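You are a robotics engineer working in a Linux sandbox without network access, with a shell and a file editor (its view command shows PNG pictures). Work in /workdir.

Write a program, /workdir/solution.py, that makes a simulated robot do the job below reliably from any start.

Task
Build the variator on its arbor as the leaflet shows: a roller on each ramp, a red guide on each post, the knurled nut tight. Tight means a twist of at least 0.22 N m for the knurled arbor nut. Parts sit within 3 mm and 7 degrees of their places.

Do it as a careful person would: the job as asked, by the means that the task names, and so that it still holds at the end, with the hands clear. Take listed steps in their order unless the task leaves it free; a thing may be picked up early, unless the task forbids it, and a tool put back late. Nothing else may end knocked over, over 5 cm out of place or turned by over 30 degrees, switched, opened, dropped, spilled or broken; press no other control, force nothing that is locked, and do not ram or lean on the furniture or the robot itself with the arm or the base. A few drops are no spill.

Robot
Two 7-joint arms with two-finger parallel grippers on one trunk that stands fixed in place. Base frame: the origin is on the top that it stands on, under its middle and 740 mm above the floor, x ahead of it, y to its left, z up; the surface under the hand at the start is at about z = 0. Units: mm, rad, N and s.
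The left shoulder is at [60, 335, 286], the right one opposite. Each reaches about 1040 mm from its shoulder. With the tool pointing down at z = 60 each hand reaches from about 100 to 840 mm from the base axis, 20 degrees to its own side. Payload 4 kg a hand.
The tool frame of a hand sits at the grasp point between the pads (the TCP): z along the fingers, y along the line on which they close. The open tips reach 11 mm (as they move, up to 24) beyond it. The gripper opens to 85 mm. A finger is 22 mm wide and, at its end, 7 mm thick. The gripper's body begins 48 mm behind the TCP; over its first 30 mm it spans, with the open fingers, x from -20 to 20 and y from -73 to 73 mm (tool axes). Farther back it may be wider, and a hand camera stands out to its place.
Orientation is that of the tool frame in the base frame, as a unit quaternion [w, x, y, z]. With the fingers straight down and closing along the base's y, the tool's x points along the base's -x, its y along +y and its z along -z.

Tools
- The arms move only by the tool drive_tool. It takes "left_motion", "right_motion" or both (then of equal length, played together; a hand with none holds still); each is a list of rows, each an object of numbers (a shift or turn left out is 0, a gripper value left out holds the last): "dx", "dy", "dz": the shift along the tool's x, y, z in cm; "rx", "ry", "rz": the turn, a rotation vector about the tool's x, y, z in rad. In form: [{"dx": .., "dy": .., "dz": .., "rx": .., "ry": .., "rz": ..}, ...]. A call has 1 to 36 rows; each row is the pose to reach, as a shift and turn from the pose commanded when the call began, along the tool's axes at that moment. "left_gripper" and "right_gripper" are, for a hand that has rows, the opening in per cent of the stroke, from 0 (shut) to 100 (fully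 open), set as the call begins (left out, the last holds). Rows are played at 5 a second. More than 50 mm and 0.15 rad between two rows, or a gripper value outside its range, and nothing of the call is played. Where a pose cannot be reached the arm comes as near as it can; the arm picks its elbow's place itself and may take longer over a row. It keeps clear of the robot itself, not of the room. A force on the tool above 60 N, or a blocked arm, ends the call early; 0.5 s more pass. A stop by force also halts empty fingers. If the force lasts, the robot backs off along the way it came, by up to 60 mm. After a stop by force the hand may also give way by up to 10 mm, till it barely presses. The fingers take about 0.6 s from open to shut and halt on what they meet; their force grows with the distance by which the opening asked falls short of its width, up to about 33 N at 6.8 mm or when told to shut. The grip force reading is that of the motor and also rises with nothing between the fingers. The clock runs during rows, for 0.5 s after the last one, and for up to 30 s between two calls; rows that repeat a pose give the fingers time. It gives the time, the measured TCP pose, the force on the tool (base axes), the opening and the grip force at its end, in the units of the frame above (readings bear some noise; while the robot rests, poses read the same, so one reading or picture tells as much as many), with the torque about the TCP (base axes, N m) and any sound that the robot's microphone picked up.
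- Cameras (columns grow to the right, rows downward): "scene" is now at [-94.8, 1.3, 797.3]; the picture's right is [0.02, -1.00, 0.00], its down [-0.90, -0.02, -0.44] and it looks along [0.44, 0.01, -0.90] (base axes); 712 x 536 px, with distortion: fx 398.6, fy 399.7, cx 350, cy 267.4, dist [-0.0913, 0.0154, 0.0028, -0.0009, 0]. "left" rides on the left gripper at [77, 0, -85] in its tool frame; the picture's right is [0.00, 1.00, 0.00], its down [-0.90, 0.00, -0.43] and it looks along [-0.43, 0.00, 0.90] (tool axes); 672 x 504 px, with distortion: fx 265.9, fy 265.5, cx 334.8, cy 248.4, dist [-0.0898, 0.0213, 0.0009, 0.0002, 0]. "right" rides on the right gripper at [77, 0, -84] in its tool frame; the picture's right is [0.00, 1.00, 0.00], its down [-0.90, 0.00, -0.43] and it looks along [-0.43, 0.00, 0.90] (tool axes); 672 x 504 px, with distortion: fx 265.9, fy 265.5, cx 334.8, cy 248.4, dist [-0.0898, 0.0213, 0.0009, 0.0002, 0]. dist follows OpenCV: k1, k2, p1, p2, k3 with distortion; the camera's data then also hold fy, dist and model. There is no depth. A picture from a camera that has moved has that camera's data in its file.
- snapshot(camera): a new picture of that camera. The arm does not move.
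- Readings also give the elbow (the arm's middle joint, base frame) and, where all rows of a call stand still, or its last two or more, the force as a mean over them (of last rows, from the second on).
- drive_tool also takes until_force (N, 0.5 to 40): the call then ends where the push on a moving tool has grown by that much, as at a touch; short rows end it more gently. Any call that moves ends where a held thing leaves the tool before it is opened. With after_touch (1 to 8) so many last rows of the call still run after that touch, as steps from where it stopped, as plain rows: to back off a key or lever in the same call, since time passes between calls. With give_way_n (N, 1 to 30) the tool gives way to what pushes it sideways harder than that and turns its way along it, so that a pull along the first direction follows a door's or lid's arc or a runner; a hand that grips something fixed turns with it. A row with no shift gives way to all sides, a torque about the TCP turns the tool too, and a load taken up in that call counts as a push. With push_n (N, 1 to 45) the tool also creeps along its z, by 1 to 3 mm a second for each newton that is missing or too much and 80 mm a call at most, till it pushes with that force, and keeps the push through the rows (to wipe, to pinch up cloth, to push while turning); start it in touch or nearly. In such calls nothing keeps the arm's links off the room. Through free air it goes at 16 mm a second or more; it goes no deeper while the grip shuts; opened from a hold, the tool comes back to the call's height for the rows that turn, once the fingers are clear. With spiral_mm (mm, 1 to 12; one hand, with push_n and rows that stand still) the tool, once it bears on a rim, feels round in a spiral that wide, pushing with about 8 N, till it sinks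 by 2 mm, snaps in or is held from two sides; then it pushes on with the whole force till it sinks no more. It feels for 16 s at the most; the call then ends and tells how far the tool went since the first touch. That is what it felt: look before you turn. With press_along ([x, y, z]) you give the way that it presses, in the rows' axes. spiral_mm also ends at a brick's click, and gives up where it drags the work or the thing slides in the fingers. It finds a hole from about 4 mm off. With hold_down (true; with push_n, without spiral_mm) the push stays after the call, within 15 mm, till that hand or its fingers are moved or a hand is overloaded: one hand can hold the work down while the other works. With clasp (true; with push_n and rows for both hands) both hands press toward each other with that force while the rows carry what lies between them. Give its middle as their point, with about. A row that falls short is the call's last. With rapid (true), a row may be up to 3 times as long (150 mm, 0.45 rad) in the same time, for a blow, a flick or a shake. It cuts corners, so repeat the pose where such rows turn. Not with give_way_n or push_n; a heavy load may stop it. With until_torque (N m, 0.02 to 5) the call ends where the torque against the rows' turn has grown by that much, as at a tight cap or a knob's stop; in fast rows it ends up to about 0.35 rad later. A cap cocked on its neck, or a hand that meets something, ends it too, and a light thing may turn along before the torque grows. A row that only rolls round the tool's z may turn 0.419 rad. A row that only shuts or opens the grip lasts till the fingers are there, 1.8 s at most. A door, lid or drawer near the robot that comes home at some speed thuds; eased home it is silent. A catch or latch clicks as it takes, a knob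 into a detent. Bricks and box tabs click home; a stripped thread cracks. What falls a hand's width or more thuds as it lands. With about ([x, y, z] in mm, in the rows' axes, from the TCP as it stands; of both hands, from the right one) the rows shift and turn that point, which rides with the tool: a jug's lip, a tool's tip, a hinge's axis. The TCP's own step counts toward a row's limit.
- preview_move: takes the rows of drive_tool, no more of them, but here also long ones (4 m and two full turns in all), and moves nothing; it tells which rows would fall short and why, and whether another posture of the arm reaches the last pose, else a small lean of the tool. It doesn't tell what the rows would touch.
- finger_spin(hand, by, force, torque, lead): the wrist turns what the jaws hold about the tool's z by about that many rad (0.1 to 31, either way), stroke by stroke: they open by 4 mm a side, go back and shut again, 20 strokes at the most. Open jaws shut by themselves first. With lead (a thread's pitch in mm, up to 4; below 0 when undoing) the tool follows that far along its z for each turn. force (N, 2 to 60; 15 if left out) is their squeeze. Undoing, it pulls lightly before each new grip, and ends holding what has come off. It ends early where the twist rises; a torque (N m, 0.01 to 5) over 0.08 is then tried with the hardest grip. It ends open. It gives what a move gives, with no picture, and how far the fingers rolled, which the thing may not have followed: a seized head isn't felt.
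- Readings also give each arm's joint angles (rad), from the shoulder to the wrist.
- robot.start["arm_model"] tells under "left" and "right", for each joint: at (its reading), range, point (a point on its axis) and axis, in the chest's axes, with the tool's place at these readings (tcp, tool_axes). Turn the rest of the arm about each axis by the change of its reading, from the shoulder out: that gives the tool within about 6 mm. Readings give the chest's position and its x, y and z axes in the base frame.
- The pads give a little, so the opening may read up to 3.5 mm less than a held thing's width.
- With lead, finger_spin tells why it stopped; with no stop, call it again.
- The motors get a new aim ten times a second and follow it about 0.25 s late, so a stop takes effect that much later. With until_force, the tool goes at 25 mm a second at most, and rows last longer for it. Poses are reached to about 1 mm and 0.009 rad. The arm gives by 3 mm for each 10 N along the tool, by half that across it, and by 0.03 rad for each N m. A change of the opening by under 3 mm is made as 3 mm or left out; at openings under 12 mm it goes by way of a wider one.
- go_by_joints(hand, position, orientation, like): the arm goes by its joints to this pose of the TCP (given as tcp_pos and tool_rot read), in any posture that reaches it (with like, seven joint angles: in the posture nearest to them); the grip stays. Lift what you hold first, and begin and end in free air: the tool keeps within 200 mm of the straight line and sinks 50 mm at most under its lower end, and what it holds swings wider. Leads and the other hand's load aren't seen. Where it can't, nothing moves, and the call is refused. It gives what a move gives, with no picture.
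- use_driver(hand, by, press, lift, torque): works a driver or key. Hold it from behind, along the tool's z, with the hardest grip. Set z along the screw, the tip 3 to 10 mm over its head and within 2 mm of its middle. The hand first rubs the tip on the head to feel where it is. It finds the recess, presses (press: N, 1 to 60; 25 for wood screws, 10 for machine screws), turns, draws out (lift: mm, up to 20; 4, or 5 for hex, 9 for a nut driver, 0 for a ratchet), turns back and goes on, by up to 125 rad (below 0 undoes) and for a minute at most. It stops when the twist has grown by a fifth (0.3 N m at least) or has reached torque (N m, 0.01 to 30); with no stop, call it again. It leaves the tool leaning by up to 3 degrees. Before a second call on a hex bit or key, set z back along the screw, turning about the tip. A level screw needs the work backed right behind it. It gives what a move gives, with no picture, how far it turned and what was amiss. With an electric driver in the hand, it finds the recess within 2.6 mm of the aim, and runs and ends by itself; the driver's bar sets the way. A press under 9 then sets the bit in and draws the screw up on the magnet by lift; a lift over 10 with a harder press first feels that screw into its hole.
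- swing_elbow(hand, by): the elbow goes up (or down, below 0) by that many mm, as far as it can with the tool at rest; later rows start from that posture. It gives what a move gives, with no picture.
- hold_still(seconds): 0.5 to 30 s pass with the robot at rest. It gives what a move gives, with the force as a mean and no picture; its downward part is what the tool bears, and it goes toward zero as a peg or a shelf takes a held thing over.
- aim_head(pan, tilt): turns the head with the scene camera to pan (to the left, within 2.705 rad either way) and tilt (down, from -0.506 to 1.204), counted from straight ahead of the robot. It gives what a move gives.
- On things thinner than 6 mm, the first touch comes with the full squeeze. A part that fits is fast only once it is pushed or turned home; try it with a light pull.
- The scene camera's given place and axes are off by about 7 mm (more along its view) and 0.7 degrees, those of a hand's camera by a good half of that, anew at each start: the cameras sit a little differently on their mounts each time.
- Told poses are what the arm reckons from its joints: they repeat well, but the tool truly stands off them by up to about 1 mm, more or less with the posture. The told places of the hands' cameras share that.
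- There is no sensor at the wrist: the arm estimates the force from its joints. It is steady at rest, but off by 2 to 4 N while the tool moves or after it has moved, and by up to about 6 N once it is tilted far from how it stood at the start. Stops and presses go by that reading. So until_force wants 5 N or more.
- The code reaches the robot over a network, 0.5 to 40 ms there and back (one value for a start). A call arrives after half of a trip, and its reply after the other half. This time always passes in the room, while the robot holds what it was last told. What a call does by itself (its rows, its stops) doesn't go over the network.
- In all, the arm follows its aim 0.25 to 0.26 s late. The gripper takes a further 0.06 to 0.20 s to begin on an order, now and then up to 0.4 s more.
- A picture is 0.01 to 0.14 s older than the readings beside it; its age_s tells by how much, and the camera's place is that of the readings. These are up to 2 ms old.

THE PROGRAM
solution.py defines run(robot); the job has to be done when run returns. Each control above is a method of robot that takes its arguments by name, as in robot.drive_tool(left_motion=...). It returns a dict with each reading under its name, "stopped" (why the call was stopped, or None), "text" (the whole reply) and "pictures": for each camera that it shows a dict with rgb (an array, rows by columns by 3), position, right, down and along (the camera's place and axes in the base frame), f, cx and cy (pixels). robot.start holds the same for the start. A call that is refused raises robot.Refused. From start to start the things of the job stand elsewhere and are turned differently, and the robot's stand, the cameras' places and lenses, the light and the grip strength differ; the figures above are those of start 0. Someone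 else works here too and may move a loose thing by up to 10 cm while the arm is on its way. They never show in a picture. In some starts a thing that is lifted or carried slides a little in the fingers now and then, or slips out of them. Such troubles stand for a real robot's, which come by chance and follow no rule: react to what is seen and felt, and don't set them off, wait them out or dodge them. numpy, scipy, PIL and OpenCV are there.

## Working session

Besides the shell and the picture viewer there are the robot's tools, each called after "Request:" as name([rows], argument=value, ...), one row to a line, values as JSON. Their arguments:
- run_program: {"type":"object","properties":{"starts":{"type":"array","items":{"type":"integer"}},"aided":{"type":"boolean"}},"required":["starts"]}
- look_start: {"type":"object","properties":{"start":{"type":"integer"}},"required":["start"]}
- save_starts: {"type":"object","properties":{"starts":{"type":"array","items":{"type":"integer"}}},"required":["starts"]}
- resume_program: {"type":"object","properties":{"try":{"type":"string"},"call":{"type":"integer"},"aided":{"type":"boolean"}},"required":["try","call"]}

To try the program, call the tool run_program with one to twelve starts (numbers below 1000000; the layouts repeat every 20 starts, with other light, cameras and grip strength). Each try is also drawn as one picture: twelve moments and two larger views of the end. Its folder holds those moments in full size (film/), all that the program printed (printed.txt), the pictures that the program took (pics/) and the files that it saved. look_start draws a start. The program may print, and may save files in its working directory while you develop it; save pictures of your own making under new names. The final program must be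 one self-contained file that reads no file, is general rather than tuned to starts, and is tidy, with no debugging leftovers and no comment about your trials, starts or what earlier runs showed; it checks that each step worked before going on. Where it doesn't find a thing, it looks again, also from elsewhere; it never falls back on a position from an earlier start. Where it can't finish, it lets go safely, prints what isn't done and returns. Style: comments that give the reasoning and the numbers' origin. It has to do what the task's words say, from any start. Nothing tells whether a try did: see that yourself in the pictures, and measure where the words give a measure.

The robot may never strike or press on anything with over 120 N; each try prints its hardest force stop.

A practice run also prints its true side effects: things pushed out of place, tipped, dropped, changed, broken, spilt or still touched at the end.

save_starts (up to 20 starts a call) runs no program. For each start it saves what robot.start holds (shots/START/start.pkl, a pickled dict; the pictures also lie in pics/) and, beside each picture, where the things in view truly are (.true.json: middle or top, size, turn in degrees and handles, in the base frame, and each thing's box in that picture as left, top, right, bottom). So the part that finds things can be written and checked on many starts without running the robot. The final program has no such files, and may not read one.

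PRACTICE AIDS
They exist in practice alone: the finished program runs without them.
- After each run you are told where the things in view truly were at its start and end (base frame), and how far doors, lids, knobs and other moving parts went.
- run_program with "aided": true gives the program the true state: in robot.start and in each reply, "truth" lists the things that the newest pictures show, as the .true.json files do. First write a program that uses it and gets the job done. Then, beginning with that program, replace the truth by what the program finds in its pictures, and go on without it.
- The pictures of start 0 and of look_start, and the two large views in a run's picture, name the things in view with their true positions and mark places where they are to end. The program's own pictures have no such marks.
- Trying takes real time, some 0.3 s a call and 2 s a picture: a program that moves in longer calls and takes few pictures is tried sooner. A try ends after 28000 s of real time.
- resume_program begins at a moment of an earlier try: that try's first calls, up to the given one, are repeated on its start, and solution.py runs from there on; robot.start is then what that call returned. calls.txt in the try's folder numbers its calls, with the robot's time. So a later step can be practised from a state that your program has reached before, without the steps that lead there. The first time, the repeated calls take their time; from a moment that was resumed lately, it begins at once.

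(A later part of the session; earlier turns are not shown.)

View /workdir/pics/a.png

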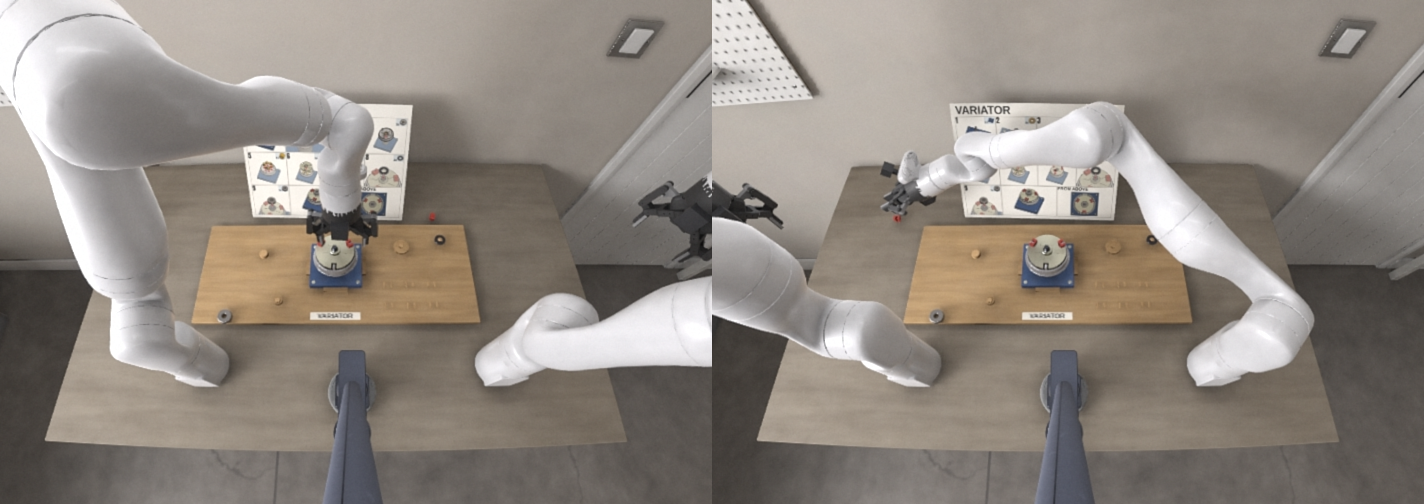

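```bash
cd /workdir && ls && wc -l solution.py src/*.py && cmp solution.py /tmp/final_044.py && echo same && diff -r src /tmp/src_044 && echo src_same; ls runs | tail -15; df -h /workdir | tail -1
```

```text
build.py
dev
pics
resume.py
runs
shots
solution.py
src
start0
truths.txt
  2124 solution.py
   197 src/10_geometry.py
   145 src/20_shapes.py
   102 src/25_kinds.py
   199 src/30_vision.py
   182 src/40_arm.py
   233 src/50_bench.py
   350 src/60_finding.py
   255 src/70_planning.py
   496 src/80_job.py
  4283 total
same
src_same
039_start238
040_start238
041_start238
042_start210
043_start213
044_start240
044_start241
044_start242
044_start243
044_start244
044_start245
044_start246
044_start247
044_start248
044_start249
/dev/vda        252G  5.5G   76G   7% /
```

```bash
cd /workdir && cat src/40_arm.py src/50_bench.py
```

```text
# ---------------------------------------------------------------- the arms

class Miss(Exception):
    """A step did not work; the work is looked at anew and the step is tried again."""


UPPER_ARM, FOREARM, WRIST = 420.8, 314.4, 309.5     # link lengths, from the arm model's joints
ROW_MM, ROW_RAD = 40.0, 0.125                       # a little under the limits of a row


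def blend(A, B, share):
    """The pose that lies this share of the way from A to B."""
    return pose(A[:3, 3] + share * (B[:3, 3] - A[:3, 3]),
                pose(turn=share * rotvec(B @ inverse(A)))[:3, :3] @ A[:3, :3])


def differ(A, B):
    """Distance and angle between two poses."""
    return np.linalg.norm(A[:3, 3] - B[:3, 3]), np.linalg.norm(rotvec(B @ inverse(A)))


class Arm:
    """One arm with its gripper and camera."""

    def __init__(self, robot, name):
        self.robot, self.name = robot, name
        foot, shoulder = robot.start["arm_model"][name]["point"][:2]
        self.shoulder = np.array([foot[0], foot[1], shoulder[2]]) + robot.start["chest position"]
        self.side = np.sign(self.shoulder[1])
        self.fix = np.eye(4)        # from the camera's told pose to its true one
        self.load = None            # the part in the fingers
        self.grip = None            # the tool's pose in that part's axes
        self.span = None            # the part's width between the pads
        self.barred = []            # poses that it could not get to
        self.read(robot.start)

    def read(self, reply):
        w, *xyz = reply[self.name + "_tool_rot"]
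        self.tcp = pose(reply[self.name + "_tcp_pos"], Rotation.from_quat([*xyz, w]).as_matrix())
        self.aim = self.tcp         # the commanded pose, which rows count from
        self.width = reply[self.name + "_width"]
        self.moment = np.array(reply[self.name + "_moment"])
        self.force = np.array(reply[self.name + "_force"])  #DEV
        self.wound = self.side * reply[self.name + "_joint angles"][6]      # about the tool's roll
        return reply

    def holding(self):
        """Whether the jaws stand at the load's width; the pads give by up to 3.5 mm."""
        return -4 < self.width - self.span < 2

    def check_grip(self):
        if self.load and not self.holding():
            raise Miss(f"the {self.load.kind.name} has slipped out of the fingers")

    def look(self):
        hand = [(fingers(int(round(self.width))), self.tcp)]
        return View(self.robot.snapshot(camera=self.name)["pictures"][self.name], self.fix, hand)

    # -- reach

    def stretch(self, T):
        """For an array of tool poses, how far each joint is from the middle (0) to the end (1) of its range.

        The joints are worked out for an elbow that stays up. Where they near their ends the arm
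        swings its elbow low instead, and nothing keeps that off the table."""
        z, y = T[:, :3, 2], T[:, :3, 1]
        wrist = T[:, :3, 3] - WRIST * z - self.shoulder
        span, along = np.linalg.norm(wrist, axis=1), unit(wrist)
        level = unit(np.cross(UP, along))
        dip = np.arccos(np.clip((FOREARM ** 2 + span ** 2 - UPPER_ARM ** 2) / (2 * FOREARM * span), -1, 1))
        fore = along * np.cos(dip)[:, None] - np.cross(along, level) * np.sin(dip)[:, None]
        hinge = unit(np.cross(fore, z))
        bend = np.arccos(np.clip((fore * z).sum(1), -1, 1))
        twist = np.arccos(np.clip((level * hinge).sum(1), -1, 1))
        roll = np.arccos(np.clip(-(hinge * y).sum(1), -1, 1))
        inward = -self.side * np.arctan2(wrist[:, 1], wrist[:, 0])
        return np.abs([(span - 490) / 230, (bend - 1.07) / 0.88, twist / 1.9, roll / 2.45,
                       (inward - 0.1) / 1.5, np.minimum(np.hypot(*wrist[:, :2].T) - 400, 0) / 190])

    def strain(self, T):
        """How awkward each of an array of tool poses is; infinite where it is out of reach."""
        shares = self.stretch(T)
        return np.where(shares.max(0) < 1, (shares ** 6).sum(0) + 0.1 * shares[3] ** 2, np.inf)

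    def facing(self, point, roll=0.0, lean=(0.0, 0.0)):
        """Tool pose at a point. Roll and lean count from the arm's own direction to that point."""
        return (pose(point) @ spin(z=heading(point - self.shoulder)) @ spin(*lean)
                @ OUTWARD @ spin(z=roll))

    def polar(self, T, wound=0.0):
        """A pose as the wrist's bearing and distance, the TCP's height, the lean and the roll.

        Paths that are even in these go round the arm's foot and never wind up the last joint."""
        wrist = T[:3, 3] - WRIST * T[:3, 2] - self.shoulder
        R = spin(z=-heading(wrist)) @ T
        lean = unit(np.cross(-UP, R[:3, 2])) * slant(-R[:3, 2])
        roll = wound + wrap(heading((OUTWARD @ spin(*-lean) @ R)[:3, 0]) - wound)
        return np.array([heading(wrist), np.hypot(*wrist[:2]), T[2, 3], *lean[:2], roll])

    @property
    def posture(self):
        """The present pose in those terms. The last joint tells which way round a roll near half a turn is."""
        return self.polar(self.aim, self.wound)

    def unpolar(self, values):
        bearing, distance, height, lean_x, lean_y, roll = values
        T = spin(z=bearing) @ shift(distance) @ spin(lean_x, lean_y) @ OUTWARD @ spin(z=roll) @ shift(z=WRIST)
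        return shift(*self.shoulder[:2], height - T[2, 3]) @ T

    # -- motion

    def rows(self, poses):
        rows, turn = [], np.zeros(3)
        for S in inverse(self.aim) @ np.array(poses):
            # Past half a turn the rotation vector has to go on growing instead of flipping.
            short = rotvec(S)
            turn = min(short, short - 2 * PI * unit(short), key=lambda r: np.linalg.norm(r - turn))
            rows.append(dict(zip(("dx", "dy", "dz", "rx", "ry", "rz"), np.r_[S[:3, 3] / 10, turn].tolist())))
            if np.linalg.norm(turn) > 5.4:
                break
        return {self.name + "_motion": rows}

    def drive(self, poses, width=None, free=True, **how):
        """Play poses as rows, and tell why the call was stopped, if it was."""
        order = self.rows(poses)
        if width is not None:
            order[self.name + "_gripper"] = float(np.clip(width / 0.85, 0, 100))
        way = differ(self.aim, poses[-1])[0]
        stopped = self.read(self.robot.drive_tool(**order, **how))["stopped"]
        if not stopped and np.greater(differ(self.tcp, poses[-1]), (8, 0.1)).any():
            stopped = "it fell short"
        if not stopped:
            # The commanded pose is not told. It is reckoned along, and in free air drawn toward the
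            # reading: only a little after short moves, since the joints stick by up to a millimetre.
            self.aim = blend(poses[-1], self.tcp, free * min(0.8, 0.15 + way / 300))
        return stopped

    def follow(self, path, width=None, pace=1.0):
        """Go along path(0..1) in free air, starting and stopping gently."""
        shares = np.linspace(0, 1, 41)
        poses = [path(s) for s in shares]
        effort = np.cumsum([0] + [np.max(np.divide(differ(a, b), (ROW_MM, ROW_RAD))) / pace + 1e-6
                                  for a, b in zip(poses, poses[1:])])
        calls = int(np.ceil(effort[-1] / 20))
        count = int(effort[-1] / calls) + 3
        speed = np.minimum(np.minimum(np.arange(1, count + 1), np.arange(count, 0, -1)), 2.0)
        for call in range(calls):
            marks = (call + np.cumsum(speed) / speed.sum()) * effort[-1] / calls
            poses = [path(s) for s in np.interp(marks, effort, shares)]
            stopped = self.drive(poses, width)
            self.check_grip()
            if stopped:
                self.barred.append(path(1))
                raise Miss(f"the {self.name} arm was held up: {stopped}")

    def move(self, goal, width=None, pace=1.0):
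        start = self.aim
        self.follow(lambda s: blend(start, goal, s), width, pace)

    def allowed(self, poses):
        """Whether the robot itself finds all these poses in reach and clear of its own body."""
        return not any("fall short" in key for key in self.robot.preview_move(**self.rows(poses)))

    def feel(self, goal, way, force, step):
        """Come to goal from the side that way points to, in rows of this step; tell if a touch ended it.

        The tool trails its aim by up to a millimetre, but steadily while it keeps its direction.
        So the rows count from the reading, and the first of them takes that error out."""
        while True:
            self.aim = self.tcp
            length = (self.tcp[:3, 3] - goal[:3, 3]) @ way
            count = max(1, int(np.ceil(length / step)))
            poses = [pose(way * length * (1 - (k + 1) / count)) @ goal for k in range(min(count, 36))]
            stopped = self.drive(poses, free=False, until_force=force)
            self.check_grip()
            if stopped or count <= 36:
                return bool(stopped)

    def jaws(self, width):
        self.drive([self.aim], width, free=False)


# ---------------------------------------------------------------- the bench

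class Part:
    def __init__(self, kind):
        self.kind = kind
        self.pose = None        # where it was last seen or put
        self.fitted = False     # seen in its seat
        self.tight = False      # the nut only: its twist has been felt
        self.staged = 0         # times that it was set down to be gripped anew
        self.shoved = []        # the ways it was pushed for want of room


class Bench:
    """What is known of the work place, and the ways of the arms through it."""

    def __init__(self, robot):
        self.arms = [Arm(robot, name) for name in ("left", "right")]
        self.active = None      # the arm that is not parked
        self.parts = [Part(kind) for kind in ORDER for _ in range(kind.count)]
        # The robot's trunk and the arms' feet.
        self.body = [(Shape().tube(0, 55, 0, 800), np.eye(4))]
        self.body += [(Shape().tube(0, 48, 0, 340), pose([*arm.shoulder[:2], 0])) for arm in self.arms]
        self.arbor = self.board = self.leaflet = None
        self.snags = []         # tool poses at which a grip failed, as on a peg or chock, which are not modelled

    def of(self, kind):
        return [part for part in self.parts if part.kind is kind]

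    @property
    def floors(self):
        return [(TABLE, np.eye(4))] + [(BOARD, self.board), (BASE, self.arbor)] * (self.board is not None)

    @property
    def screens(self):
        """The tall things that no part can lie on."""
        if self.leaflet is None:
            return self.body
        return self.body + [(LEAFLET, self.leaflet), (WALL, pose(self.leaflet[:3, 3], self.board[:3, :3]))]

    def solids(self, but=None):
        """(shape, pose) of all that stands on the table or the board, but for one part."""
        things = [(ARBOR, self.arbor), (CLEATS, self.arbor)]
        things += [(part.kind.shape, part.pose) for part in self.parts if part is not but]
        return self.screens + [thing for thing in things if thing[1] is not None]

    def floor(self, points):
        """Height of what a part would lie on there: table, board, arbor base, pulley or plate."""
        heights = np.zeros(points.shape[:-1])
        for (low, high, _), T in ((BOARD.boxes[0], self.board), (BASE.boxes[0], self.arbor)):
            p = apply(inverse(T), points)[..., :2]
            heights[((p > low[:2]) & (p < high[:2])).all(-1)] = high[2]
        for part, top in zip(self.of(PULLEY) + self.of(PLATE), (11.3, 3.5)):
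            if part.fitted:
                heights[np.linalg.norm(points[..., :2] - part.pose[:2, 3], axis=-1) < 48] = part.pose[2, 3] + top
        return heights

    def room(self, points, solids, least=30.0):
        """Least distance of the points from these solids, as far as it is under least."""
        for shape, T in solids:
            own = apply(inverse(T), points)
            low, high = shape.bounds
            near = own[((own > low - least) & (own < high + least)).all(1)]
            if len(near):
                least = min(least, shape.gap(near).min())
        return least

    def freedom(self, arm, T, width):
        """Room round the hand at a pose, and round what it holds."""
        points = hand_points(int(round(width)))
        if arm.load:
            points = np.vstack([points, apply(inverse(arm.grip), arm.load.kind.cloud)])
        return self.room(apply(T, points), self.floors + self.solids(arm.load))

    def passable(self, arm, poses, width):
        """Whether the hand keeps clear all along a close row of poses.

        The arm lags and cuts corners, so it keeps 18 mm off things. Near the ends it has to do with less."""
        ends = np.maximum([self.freedom(arm, T, width) for T in poses[[0, -1]]], 1)
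        ways = np.linalg.norm(poses[:, None, :3, 3] - poses[[0, -1], :3, 3], axis=2)
        needs = np.minimum((0.8 * ends + 0.15 * ways).min(1), 18)
        tested, room = poses[0], ends[0]
        for T, need in zip(poses, needs):
            # The next test is due once the hand's corners, some 120 mm out, have used up half of their room.
            if np.dot(differ(tested, T), (1, 120)) > room / 2:
                tested, room = T, self.freedom(arm, T, width)
                if room < need:
                    return False
        return True

    def route(self, arm, goal, width):
        """The lowest arch from the arm's pose to goal that is in reach and clear, or None."""
        a, b = arm.posture, arm.polar(goal)
        # An arm that stands beyond a limit may go on from there, and a wound wrist may unwind.
        limits = np.maximum(arm.stretch(arm.aim[None]), 1) + 0.05
        limits[3] += abs(a[5]) > 2.4
        # An arch may also draw the wrist toward 450 mm from the foot, away from the leaflet and the trunk.
        for rise, draw in sorted(grid([0, 25, 60, 110, 170], [0, 0.5, 1]), key=lambda arch: arch @ (1, 45)):
            def path(s):
                values = a + (b - a) * s * s * (3 - 2 * s)
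                values[1:3] += np.sin(PI * s) * np.array([draw * (450 - values[1]), rise])
                return arm.unpolar(values)
            poses = np.array([path(s) for s in np.linspace(0, 1, 101)])
            if (arm.stretch(poses) < limits).all() and self.passable(arm, poses, width) and arm.allowed(poses[5::5]):
                return path
        return None

    def travel(self, arm, goal, width=None):
        """Take an arm to goal; one arm works at a time, so the other is parked first."""
        if self.active not in (None, arm):
            self.park(self.active)
        self.active, widest = arm, max(arm.width, width or 0)
        path = self.route(arm, goal, widest)
        if path is None:
            # No single arch does it, so the way is split at an easy pose high above the bench.
            bearing, _, _, _, _, roll = (arm.posture + arm.polar(goal)) / 2
            path = self.route(arm, arm.unpolar((bearing, 420, 200, 0, 0, roll)), widest)
            if path is not None:
                arm.follow(path)
                path = self.route(arm, goal, widest)
        if path is None:
            arm.barred.append(goal)
            raise Miss(f"no clear way for the {arm.name} arm")
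        arm.follow(path, width)

    def park(self, arm):
        """Out to its own side, where it is clear of the work and out of the pictures."""
        self.travel(arm, arm.facing(arm.shoulder + (170, arm.side * 250, 0)))
        self.active = None


# ---------------------------------------------------------------- the arbor and the cameras

def blobs(mask, least=4):
    """Middles of a mask's patches in pixels, the largest first."""
    _, _, stats, middles = cv2.connectedComponentsWithStats(mask.astype(np.uint8))
    return [middles[k] for k in np.argsort(-stats[:, 4]) if k and stats[k, 4] >= least]


def find_arbor(view):
    """The arbor's pose in a picture from the head, or None. Its base is the one large blue thing."""
    best, found = 0.4, None
    for pixel in blobs(view.colour("blue") > 0.5, 300)[:8]:
        x, y, _ = view.onto(pixel, 28)
        poses = [pose((x, y, 0), (0, 0, yaw)) for yaw in steps(0.7, 0.05)]
        T = search(ARBOR, poses, grid(steps(24, 2), steps(24, 2), [0]), [view], 1.0)[0][1]
        T = fit(ARBOR, T, [view], (5, 5, 0, 0, 0, 0.05))
        score = match(ARBOR, T, [view])
        if score > best:
            best, found = score, T
    return found


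def find_outline(shape, view, frame, places, slack):
    """A large flat thing's pose in a picture from the head, near one of the (x, y, yaw) places in a frame."""
    poses = [frame @ pose((x, y, 0), (0, 0, yaw)) for x, y, yaw in places]
    found = search(shape, poses, grid(steps(10, 3.3), steps(20, 4), [0]), [view], 1.5)[:8]
    found = [fit(shape, T, [view], slack, 4, axes=frame[:3, :3]) for _, T in found]
    return inverse(frame) @ max(found, key=lambda T: match(shape, T, [view]))


def find_leaflet(view, board):
    """The leaflet's pose in the board's axes. It stands somewhere behind the board."""
    places = grid(np.arange(120, 260, 20), steps(200, 40), steps(0.2, 0.04))
    return find_outline(LEAFLET, view, board, places, (10, 10, 1, 0.005, 0.01, 0.03))


def find_board(view, board):
    """How the board has been shifted and turned, in its own axes, since the head's camera showed it so."""
    places = grid(steps(120, 20), steps(120, 40), steps(0.2, 0.04))
    change = find_outline(BOARD, view, board, places, (5, 5, 0, 0, 0, 0.02))
    return shift(*change[:2, 3]) @ spin(z=heading(change[:3, 0]))


# Roll, lean and the arbor's place in tool axes for the views that measure a hand camera's mount.
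# Rolls show its place across the tool, leans its place along it, and offsets how it is turned.
MOUNT_VIEWS = [(0.0, (0, 0), (45, 0, 150)), (0.0, (0, 0), (40, 95, 125)), (0.0, (0, 0), (40, -95, 125)),
               (0.9, (0.3, 0), (55, 0, 125)), (1.9, (0, 0), (25, 30, 135)), (0.4, (0, 0.35), (60, -30, 125)),
               (-0.9, (-0.3, 0), (55, 0, 125)), (-1.9, (0, 0), (25, -30, 135))]


def adjust(views, guesses, fix, arbor):
    """The camera's mount and the arbor's pose that agree best with all views. Corrects the views."""
    sights = []
    for view, seen in zip(views, guesses):
        for pixels in (6, 2):
            seen = fit(ARBOR, seen, [view], (10, 10, 10, 0.03, 0.03, 0.03), pixels)
        rows, _, weights = edge_equations(ARBOR, seen, view, 1.5)
        # A view errs by its edges (a pixel each) and by the arm's own pose (0.3 mm, 2 mrad).
        doubt = np.linalg.inv(rows.T * weights @ rows + 1e-3 * np.eye(6))
        doubt += np.diag(np.repeat([0.3, 0.002], 3) ** 2)
        sights.append((view, seen, np.linalg.cholesky(np.linalg.inv(doubt)).T))

    def poses(p):
        return pose(p[:3], p[3:6]), pose((*p[6:8], 0), (0, 0, p[8]))

    def misfit(p):
        fix, arbor = poses(p)
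        errors = [p[:6] / (4, 4, 6, 0.01, 0.01, 0.01)]
        for view, seen, weight in sights:
            due = view.pose @ inverse(view.told @ fix) @ arbor
            errors.append(weight @ np.r_[due[:3, 3] - seen[:3, 3], rotvec(due @ inverse(seen))])
        return np.concatenate(errors)

    start = np.r_[fix[:3, 3], rotvec(fix), arbor[:2, 3], heading(arbor[:3, 0])]
    fix, arbor = poses(least_squares(misfit, start, x_scale="jac", loss="huber", f_scale=2.0).x)
    for view in views:
        view.pose = view.told @ fix
    return fix, arbor


def calibrate(bench, arm):
    """Measure a hand camera's mount and the arbor's pose together.

    The told mount is off by about 5 mm, and the guides have half a millimetre of play."""
    views, arbor = [], bench.arbor
    for roll, lean, place in MOUNT_VIEWS:
        try:
            bench.travel(arm, arm.facing(apply(arbor, (0, 0, 28)), roll, lean) @ shift(*np.negative(place)), 85)
        except Miss:
            continue
        view = arm.look()
        near = steps(15 if views else 39, 1.5)
        score, seen = search(ARBOR, [arbor @ spin(z=yaw) for yaw in steps(0.04, 0.02)],
                             grid(near, near, [0]), [view], 1.5)[0]
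        if score > 0.12:
            arm.fix, arbor = adjust(views + [view], [arbor] * len(views) + [seen], arm.fix, arbor)
            views.append(view)
    views = [view for view in views if match(ARBOR, arbor, [view]) > 0.35]
    if len(views) < 4:
        raise Miss(f"the {arm.name} camera did not see the arbor well enough")
    arm.fix, bench.arbor = adjust(views, [arbor] * len(views), arm.fix, arbor)
```

```bash
cd /workdir && cat src/60_finding.py
```

```text
# ---------------------------------------------------------------- finding parts

PEG = 8.0       # some parts are laid out on pegs this high
SEEN = 0.27     # true parts match by 0.35 to 0.8, other things by under 0.2


def right_colour(kind, T, views, others):
    """Whether a part of this kind at this pose has its colour in the views, and no other."""
    core, values = apply(T, 0.6 * kind.cloud), [np.zeros((1, 2))]
    for view in views:
        pixels = view.project(core[view.sees(core, others)])[None]
        if pixels.size:
            values.append(np.stack([sample(view.colour(name), pixels)[0] for name in ("red", "yellow")], 1))
    red, yellow = np.vstack(values).mean(0)
    # Bare brass mirrors its surroundings, so the spacer does not look yellow from every side.
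    return (red > 0.4) == (kind is GUIDE) and (kind is SPACER or (yellow > 0.4) == (kind is ROLLER))


def in_plain_view(shape, T, views, others):
    """Whether the views take in enough of a thing's edges to tell if it is at this pose."""
    return sum(len(visible_edges(shape, T, view, others)[0]) for view in views) > 120


def identify(bench, part, poses, views, reach, rise):
    """The best pose of a part in the views, near one of poses: up to reach beside, rise above or below.

    Gives (match, pose)."""
    kind, others = part.kind, bench.solids(part)
    spot = poses[0][:3, 3]
    pixel = min(np.linalg.norm(view.eye - spot) / view.focal[0] for view in views)      # in mm
    step = max(2 * pixel, reach / 8)
    offsets = grid(steps(reach, step), steps(reach, step), steps(rise, 1.5 * step))
    around = spot + grid(*[steps(1, 0.5)] * 3) * (kind.radius + reach)
    blocking = [(shape, T) for shape, T in others if any(
        shape.hides(apply(inverse(T), around), apply(inverse(T), view.eye), 5).any() for view in views)]
    best = 0.0, None
    for _, T in search(kind.shape, poses, offsets, views, round(0.6 * step / pixel, 1), blocking)[:6]:
        T = search(kind.shape, [T], grid(*[steps(step, step / 2)] * 3), views, 0.8, blocking)[0][1]
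        T = fit(kind.shape, T, views, (2, 2, 2, 0.1, 0.1, 0.1), 3.0, blocking)
        score = match(kind.shape, T, views, blocking)
        # A part seldom leans, so it is taken to lie flat unless that fits clearly worse.
        up = min((T[:3, :3] @ rest[2, :3] for rest in kind.rests), key=slant)
        if kind.round and slant(T[:3, 2]) > 2.5:
            up = -T[:3, 2]
        elif kind.round and abs(T[2, 2]) < 0.3:
            up = unit(UP - T[:3, 2] * T[2, 2])
        if slant(up) < 0.3:
            flat = pose(T[:3, 3], pose(turn=unit(np.cross(up, UP)) * slant(up))[:3, :3] @ T[:3, :3])
            flat = fit(kind.shape, flat, views, (2, 2, 2, 0, 0, 0.1), 2.0, blocking)
            # What it lies on, the floor or a peg, gives its height better than the pictures do.
            gap = apply(flat, kind.cloud)[:, 2].min() - bench.floor(flat[None, :3, 3])[0]
            for rest in (0, PEG):
                if abs(gap - rest) < 1.8:
                    flat = fit(kind.shape, shift(z=rest - gap) @ flat, views, (2, 2, 0, 0, 0, 0.1), 2.0, blocking)
            flat_score = match(kind.shape, flat, views, blocking)
            if flat_score > (0.95 if slant(up) > 0.12 else 0.8) * score:
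                score, T = max(score, flat_score) + 0.01, flat
        # It can neither sink into other things nor float higher than a peg. What shows under a seat
        # is the part below: the pulley's rim and hub look much like the plate's.
        sunk = apart(T, bench.arbor) < 10 and T[2, 3] < STACK.get(kind, 0) - 3
        if (score > best[0] and not sunk and -2.5 < bench.room(apply(T, kind.cloud), bench.floors + others) < PEG + 2.5
                and right_colour(kind, T, views, blocking)):
            best = score, kind.tidy(T)
    return best


def seen_beside(bench, shape, T, view):
    """The level shift by which a view shows the arbor or the pulley off its known pose.

    Between arms and postures that is up to 3 mm, as far as from one rim to the next; hence the search."""
    others, near = [thing for thing in bench.solids() if thing[0] not in (shape, CLEATS)], steps(4.5, 0.75)
    close, searched = (fit(shape, S, [view], (1, 1, 0, 0, 0, 0.01), 3, others)
                       for S in (T, search(shape, [T], grid(near, near, [0]), [view], 0.8, others)[0][1]))
    # The two edges of a bevel fit about equally well, so only a clear gain counts.
    gain = match(shape, searched, [view], others) - match(shape, close, [view], others)
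    return pose(((searched if gain > 0.08 else close) - T)[:3, 3])


def common_turn(bench, parts, views):
    """The turn about the arbor that the views show these parts to have made, up to 60 degrees either way."""
    # Which edges show, and how they run, is worked out anew for each of five ranges.
    turns = steps(0.86, 0.43)[:, None] + steps(0.21, 0.01)
    about = np.array([[bench.arbor @ spin(z=turn) @ inverse(bench.arbor) for turn in row] for row in turns])
    votes, middle = np.zeros(turns.shape), turns.shape[1] // 2
    for (moves, tally), part, view in product(zip(about, votes), parts, views):
        others = [(other.kind.shape, moves[middle] @ other.pose) for other in parts if other is not part]
        others += [thing for thing in bench.solids() if all(thing[1] is not other.pose for other in parts)]
        points, _, normals = visible_edges(part.kind.shape, moves[middle] @ part.pose, view, others)
        pixels = view.project(np.array([apply(T, points) for T in moves @ inverse(moves[middle])]))
        # Only edges that a turn carries across themselves have a say; the rims do not.
        telling = np.abs((unit(pixels[middle + 1] - pixels[middle]) * normals).sum(1)) > 0.5
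        if telling.any():
            tally += agreement(view, pixels[:, telling], normals[telling], 0.8).sum(1)
    votes *= np.maximum(1 - np.abs(turns), 0.65)        # in doubt, the smaller turn
    common_turn.peaks = votes.max(1) / votes.max()  #DEV
    return about[np.unravel_index(votes.argmax(), votes.shape)]


def track_stack(bench, views, newcomer=None):
    """Measure the fitted pulley and plate anew: they turn freely, and take other parts along."""
    if not bench.of(PULLEY)[0].fitted:
        return
    stacked = [part for part in bench.parts if part.fitted or part is newcomer]
    riders = [part for part in stacked if part.kind in (PULLEY, ROLLER, PLATE, GUIDE)]
    # A post's edges alone can be mixed up with those of its notch, so all riders are first turned as one.
    moved = common_turn(bench, riders, views)
    _log('  turn %.1f' % np.degrees(heading(moved[:3, 0])))  #DEV
    for part in riders:
        part.pose = moved @ part.pose
    for kind, carried in ((PULLEY, (BOSS, PULLEY, ROLLER)), (PLATE, (PLATE, GUIDE))):
        part = bench.of(kind)[0]
        if part.fitted:
            T = fit(kind.shape, part.pose, views, (0.5, 0.5, 0, 0, 0, 0.02), 2.5, bench.solids(part))
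            _log('  ' + kind.name, T[:3, 3] - part.pose[:3, 3], '%.1f -> %.1f deg' % (np.degrees(heading(part.pose[:3, 0])), np.degrees(heading(T[:3, 0]))), _truth(kind, T))  #DEV
            moved = T @ inverse(part.pose)
            for other in stacked:
                if other.kind in carried:
                    other.pose = moved @ other.pose


class Survey:
    """Views from above, laid together as maps of the bench: of clutter, of red and of yellow."""

    CELL = 3.0

    def __init__(self, bench, views):
        self.bench, self.views = bench, views
        self.screens = bench.screens + [(part.kind.shape, part.pose) for part in bench.parts if part.fitted]
        xs, ys = np.arange(0, 800, self.CELL), steps(720, self.CELL)
        self.ground = grid(xs, ys, [0]).reshape(len(xs), len(ys), 3)
        self.ground[..., 2] = bench.floor(self.ground)
        points = self.ground + 10 * UP                  # about the height of a small part's middle
        self.maps = {name: np.zeros(points.shape[:2]) for name in (None, "red", "yellow")}
        weights, self.cover = np.full(points.shape[:2], 1e-3), np.zeros(points.shape[:2])
        for view in views:
            pixels, distance = view.project(points), np.linalg.norm(points - view.eye, axis=2)
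            seen = view.within(pixels) & (distance < 620)
            seen[seen] = view.sees(points[seen], self.screens)
            seen = cv2.erode(seen.astype(np.uint8), np.ones((3, 3)))
            # Near views count most: they are sharper and look down more steeply.
            weight = seen * (300 / distance) ** 4
            weights += weight
            self.cover += seen
            for name, total in self.maps.items():
                total += weight * sample(view.colour(name) if name else view.clutter(), pixels)
        for total in self.maps.values():
            total /= weights

    def likely_spots(self, part, spacing):
        """Where the maps hint at this part, apart from the known ones; the likeliest first."""
        kind = part.kind
        level = cv2.GaussianBlur(self.maps[kind.colour], (0, 0), 0.45 * kind.radius / self.CELL)
        # Peaks count most, but their flanks too: beside the label or the arbor a part makes no peak of its own.
        merit = level * (1 + 2 * (level == maximum_filter(level, 5)))
        merit *= (level > (0.15 if kind.count > 1 else 0.07)) & (self.cover >= 2)

        def rule_out(point, radius):
            merit[np.linalg.norm(self.ground[..., :2] - point[:2], axis=2) < radius] = 0

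        for other in self.bench.parts:
            if other is not part and other.pose is not None and (not other.fitted or other.kind is kind):
                rule_out(other.pose[:3, 3], other.kind.radius)
        while merit.any():
            spot = self.ground[np.unravel_index(merit.argmax(), merit.shape)].copy()
            rule_out(spot, spacing)
            yield spot

    def sightings(self, part):
        """Where the views may show this part: (match, pose), best first."""
        kind, bench, found = part.kind, self.bench, []
        wanted = sum(other is part or other.pose is None for other in bench.of(kind))
        reach = 9 if kind.colour else max(18, 0.6 * kind.radius)
        for tried, spot in enumerate(self.likely_spots(part, 1.2 * reach)):
            # The search ends early once enough plain matches have stood up to some rivals.
            plain = sum(score > 1.3 * SEEN for score, _ in found) >= wanted
            if tried >= (50 if not plain else 3 if kind.radius > 30 else 10):
                break
            around = spot + grid(steps(12, 12), steps(12, 12), [12])
            views = [view for view in self.views if view.sees(around, self.screens).mean() > 0.7]
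            views = sorted(views, key=lambda view: np.linalg.norm(view.eye - spot))[:4]
            if len(views) >= 2:
                # At the board's edge it may lie on the table or the board; on that, also on a peg.
                spot[2] = 10 if spot[2] < 20 else spot[2] + 5
                poses = [kind.lying(turn, spot) for turn in kind.turns(kind.round and not kind.colour)]
                score, T = identify(bench, part, poses, views, reach, 11)
                if score > 0.6 * SEEN:
                    # Neighbouring spots may lead to the same thing; its best match counts.
                    rivals = [result for result in found if apart(T, result[1]) < 8]
                    found = [result for result in found if apart(T, result[1]) >= 8]
                    found.append(max(rivals + [(score, T)], key=lambda result: result[0]))
        return sorted(found, key=lambda result: -result[0])

    @cached_property
    def bare_spots(self):
        """Level places on the table or the board where nothing was seen, at least 55 mm apart."""
        size = np.ones((23, 23))                        # 69 mm: a small part and the fingers round it
        x, y, height = self.ground.transpose(2, 0, 1)
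        bare = (cv2.dilate(height, size) == cv2.erode(height, size)) & (height < 20) & (self.cover >= 2)
        # Well inside the table's edges, also if someone should shift the part from there.
        bare &= (x > 100) & (x < self.bench.leaflet[0, 3]) & (np.abs(y) < 520)
        clutter = np.where(bare, cv2.dilate(self.maps[None], size), 1)[::3, ::3].ravel()
        chosen = []
        for spot in self.ground[::3, ::3].reshape(-1, 3)[np.argsort(clutter)[:(clutter < 0.16).sum()]]:
            if not chosen or np.linalg.norm(chosen - spot, axis=1).min() > 55:
                chosen.append(spot)
        return chosen


# The views from above: bearing from an arm's foot (toward its own side), distance, and lean of the tool.
# The camera looks back toward the robot; leaning makes it look straight down, and so farther out.
SURVEY_ROUNDS = [[(-1.2, 300, 0), (-0.72, 430, 0), (-0.35, 300, 0), (0.05, 430, 0), (0.55, 320, 0)],
                 [(-1.3, 390, 0), (-0.95, 500, -0.3), (-0.55, 350, 0), (-0.25, 470, -0.4), (0.15, 320, 0),
                  (0.35, 480, -0.4), (1.0, 380, 0)]]


class Finder:
    """Looks for parts: first where they are thought to be, then round there, then everywhere."""

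    def __init__(self, bench):
        self.bench = bench
        self.survey = None
        self.rounds = 0

    def overview(self, arm):
        views = []
        for bearing, distance, lean in SURVEY_ROUNDS[self.rounds % 2]:
            point = apply(pose(arm.shoulder * (1, 1, 0), (0, 0, arm.side * bearing)), (distance, 0, 220))
            try:
                self.bench.travel(arm, arm.facing(point, lean=(0, lean)), 85)
            except Miss:
                continue
            views.append(arm.look())
        return views

    def take_stock(self, views):
        """Find all loose parts anew. The plainest kinds go first, and so rule out their places.

        From afar the small steel parts can pass for each other, so of those the best match takes a place."""
        self.survey, self.rounds = Survey(self.bench, views), self.rounds + 1
        loose = [part for part in self.bench.parts if not part.fitted]
        for part in loose:
            part.pose = None
        for kinds in ([PULLEY], [PLATE], [GUIDE], [SPACER], [ROLLER], [WASHER, NUT, BOSS]):
            missing, taken = {kind: [part for part in loose if part.kind is kind] for kind in kinds}, []
            found = [(*sighting, kind) for kind, parts in missing.items() if parts
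                     for sighting in self.survey.sightings(parts[0])]
            for score, T, kind in sorted(found, key=lambda sighting: -sighting[0]):
                least = SEEN * (0.6 if kind is GUIDE else 1)        # nothing else is so red, so a poor match will do
                if missing[kind] and score > least and all(apart(T, other) > kind.radius for other in taken):
                    missing[kind].pop().pose = T
                    taken.append(T)

    def close_ups(self, point, part, scale=1.0):
        """Three views of a point from different sides, by whichever arm gets there best."""
        bench, options = self.bench, []
        around, solids = point + grid(*[steps(8, 8)] * 2, [4]), bench.solids(part)
        for arm, roll, lean, far in product(bench.arms, steps(2.1, 0.7), ((0, 0), (0, 0.35), (0, 0.7), (0, -0.3)),
                                            (65, 95, 130)):
            T = arm.facing(point, roll, lean)
            poses = np.array([T @ shift(-x, -y * scale, -far * scale) for x, y in ((25, 55), (75, 0), (25, -55))])
            cost = (arm.strain(poses).max() + (arm is not bench.active) + far / 40 + 1.5 * abs(lean[1])
                    + 0.15 * abs(roll - arm.posture[5]) + min(arm.strain(T[None])[0], 1.5))
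            if cost < np.inf:
                options.append((cost, arm, poses))
        rated = []
        for cost, arm, poses in sorted(options, key=lambda option: option[0]):
            if len(rated) < 12 and all(bench.freedom(arm, T, 85) > 14 for T in poses):
                hidden = np.mean([np.any([shape.hides(apply(inverse(S), around), apply(inverse(S) @ T, CAMERA), -1)
                                          for shape, S in solids], axis=0) for T in poses])
                rated.append((cost + 4 * hidden, arm, poses))
        for _, arm, poses in sorted(rated, key=lambda option: option[0])[:4]:
            views = []
            try:
                for T in sorted((poses, poses[::-1]), key=lambda order: apart(order[0], arm.aim))[0]:
                    bench.travel(arm, T, 85)
                    views.append(arm.look())
                return views
            except Miss:
                continue
        raise Miss(f"no view of the {part.kind.name}")

    def recheck(self, views):
        """Rollers and guides lie loose in their seats; one that the views miss there has to be looked for."""
        bench = self.bench
        for part in bench.of(GUIDE if bench.of(PLATE)[0].fitted else ROLLER):
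            shape, others = part.kind.shape, bench.solids(part)
            if part.fitted and in_plain_view(shape, part.pose, views, others):
                T = fit(shape, part.pose, views, (0.7, 0.7, 0.7, 0.02, 0.02, 0.02), 3, others)
                _log('     re %.2f' % match(part.kind.shape, T, views, others), (T - part.pose)[:3, 3])  #DEV
                part.fitted = match(shape, T, views, others) > SEEN

    def confirm(self, part, *guesses):
        """Look closely for a part near some poses; note where it is, and tell whether it was there."""
        bench, kind = self.bench, part.kind
        views = self.close_ups(np.mean([apply(T, kind.middle) for T in guesses], axis=0), part)
        at_arbor = apart(guesses[0], bench.arbor) < 60
        if at_arbor:
            # Half a millimetre of error between steep views makes two in height, so each is set true to the arbor.
            for view in views:
                view.pose = inverse(seen_beside(bench, ARBOR, bench.arbor, view)) @ view.pose
            track_stack(bench, views, part if part.pose is guesses[0] else None)
        best = SEEN * (1.6 if kind.plain else 1), None
        for thorough, T in product((False, True), guesses):
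            poses = [T] + [pose(apply(T, kind.middle)) @ turn @ pose(-kind.middle) for turn in kind.turns(thorough)]
            found = identify(bench, part, poses, views, 14 if thorough else 6, 8 if thorough else 4)
            best = max(best, found, key=lambda result: result[0])
            # A fair match that is much as expected needs no search through all turns.
            if best[0] > 1.6 * SEEN and differ(nearest_twin(kind, best[1], T), best[1])[1] < 0.2:
                break
        part.pose = best[1]
        part.match = best[0]  #DEV
        if at_arbor and part.pose is not None:
            self.recheck(views)
        return part.pose is not None

    def confirm_any(self, part, sightings):
        """Look closely at one sighting after another. A false one may lie where no camera gets to."""
        for _, T in sightings:
            with suppress(Miss):
                if self.confirm(part, T):
                    return True
        return False

    def on_shaft(self, part):
        """A ring that falls over the arbor may slide down to its seat, or hang on the way."""
        kind = part.kind
        if kind not in STACK:
            return False
        seat, foot = STACK[kind], kind.cloud[:, 2].min()
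        heights = np.arange(seat, max(SHOULDER - foot, seat + 8) + 8, 15)
        return self.confirm(part, *(self.bench.arbor @ shift(z=height) for height in heights))

    def locate(self, part):
        """Make sure of a part's pose, wherever it has got to."""
        last = part.pose
        if last is not None:
            if self.confirm(part, last) or (apart(last, self.bench.arbor) < 70 and self.on_shaft(part)):
                return
            print(f"The {part.kind.name} is not where it was; looking round there.")
            nearby = Survey(self.bench, self.close_ups(last[:3, 3], part, 2.2))
            if self.confirm_any(part, nearby.sightings(part)[:2]):
                return
        print(f"Looking for the {part.kind.name} all over the bench.")
        arms = sorted(self.bench.arms, key=lambda arm: arm is not self.bench.active)
        self.take_stock([view for arm in arms for view in self.overview(arm)])
        part.pose = None
        if not (self.confirm_any(part, self.survey.sightings(part)[:4]) or self.on_shaft(part)):
            raise Miss(f"the {part.kind.name} was not found")
```

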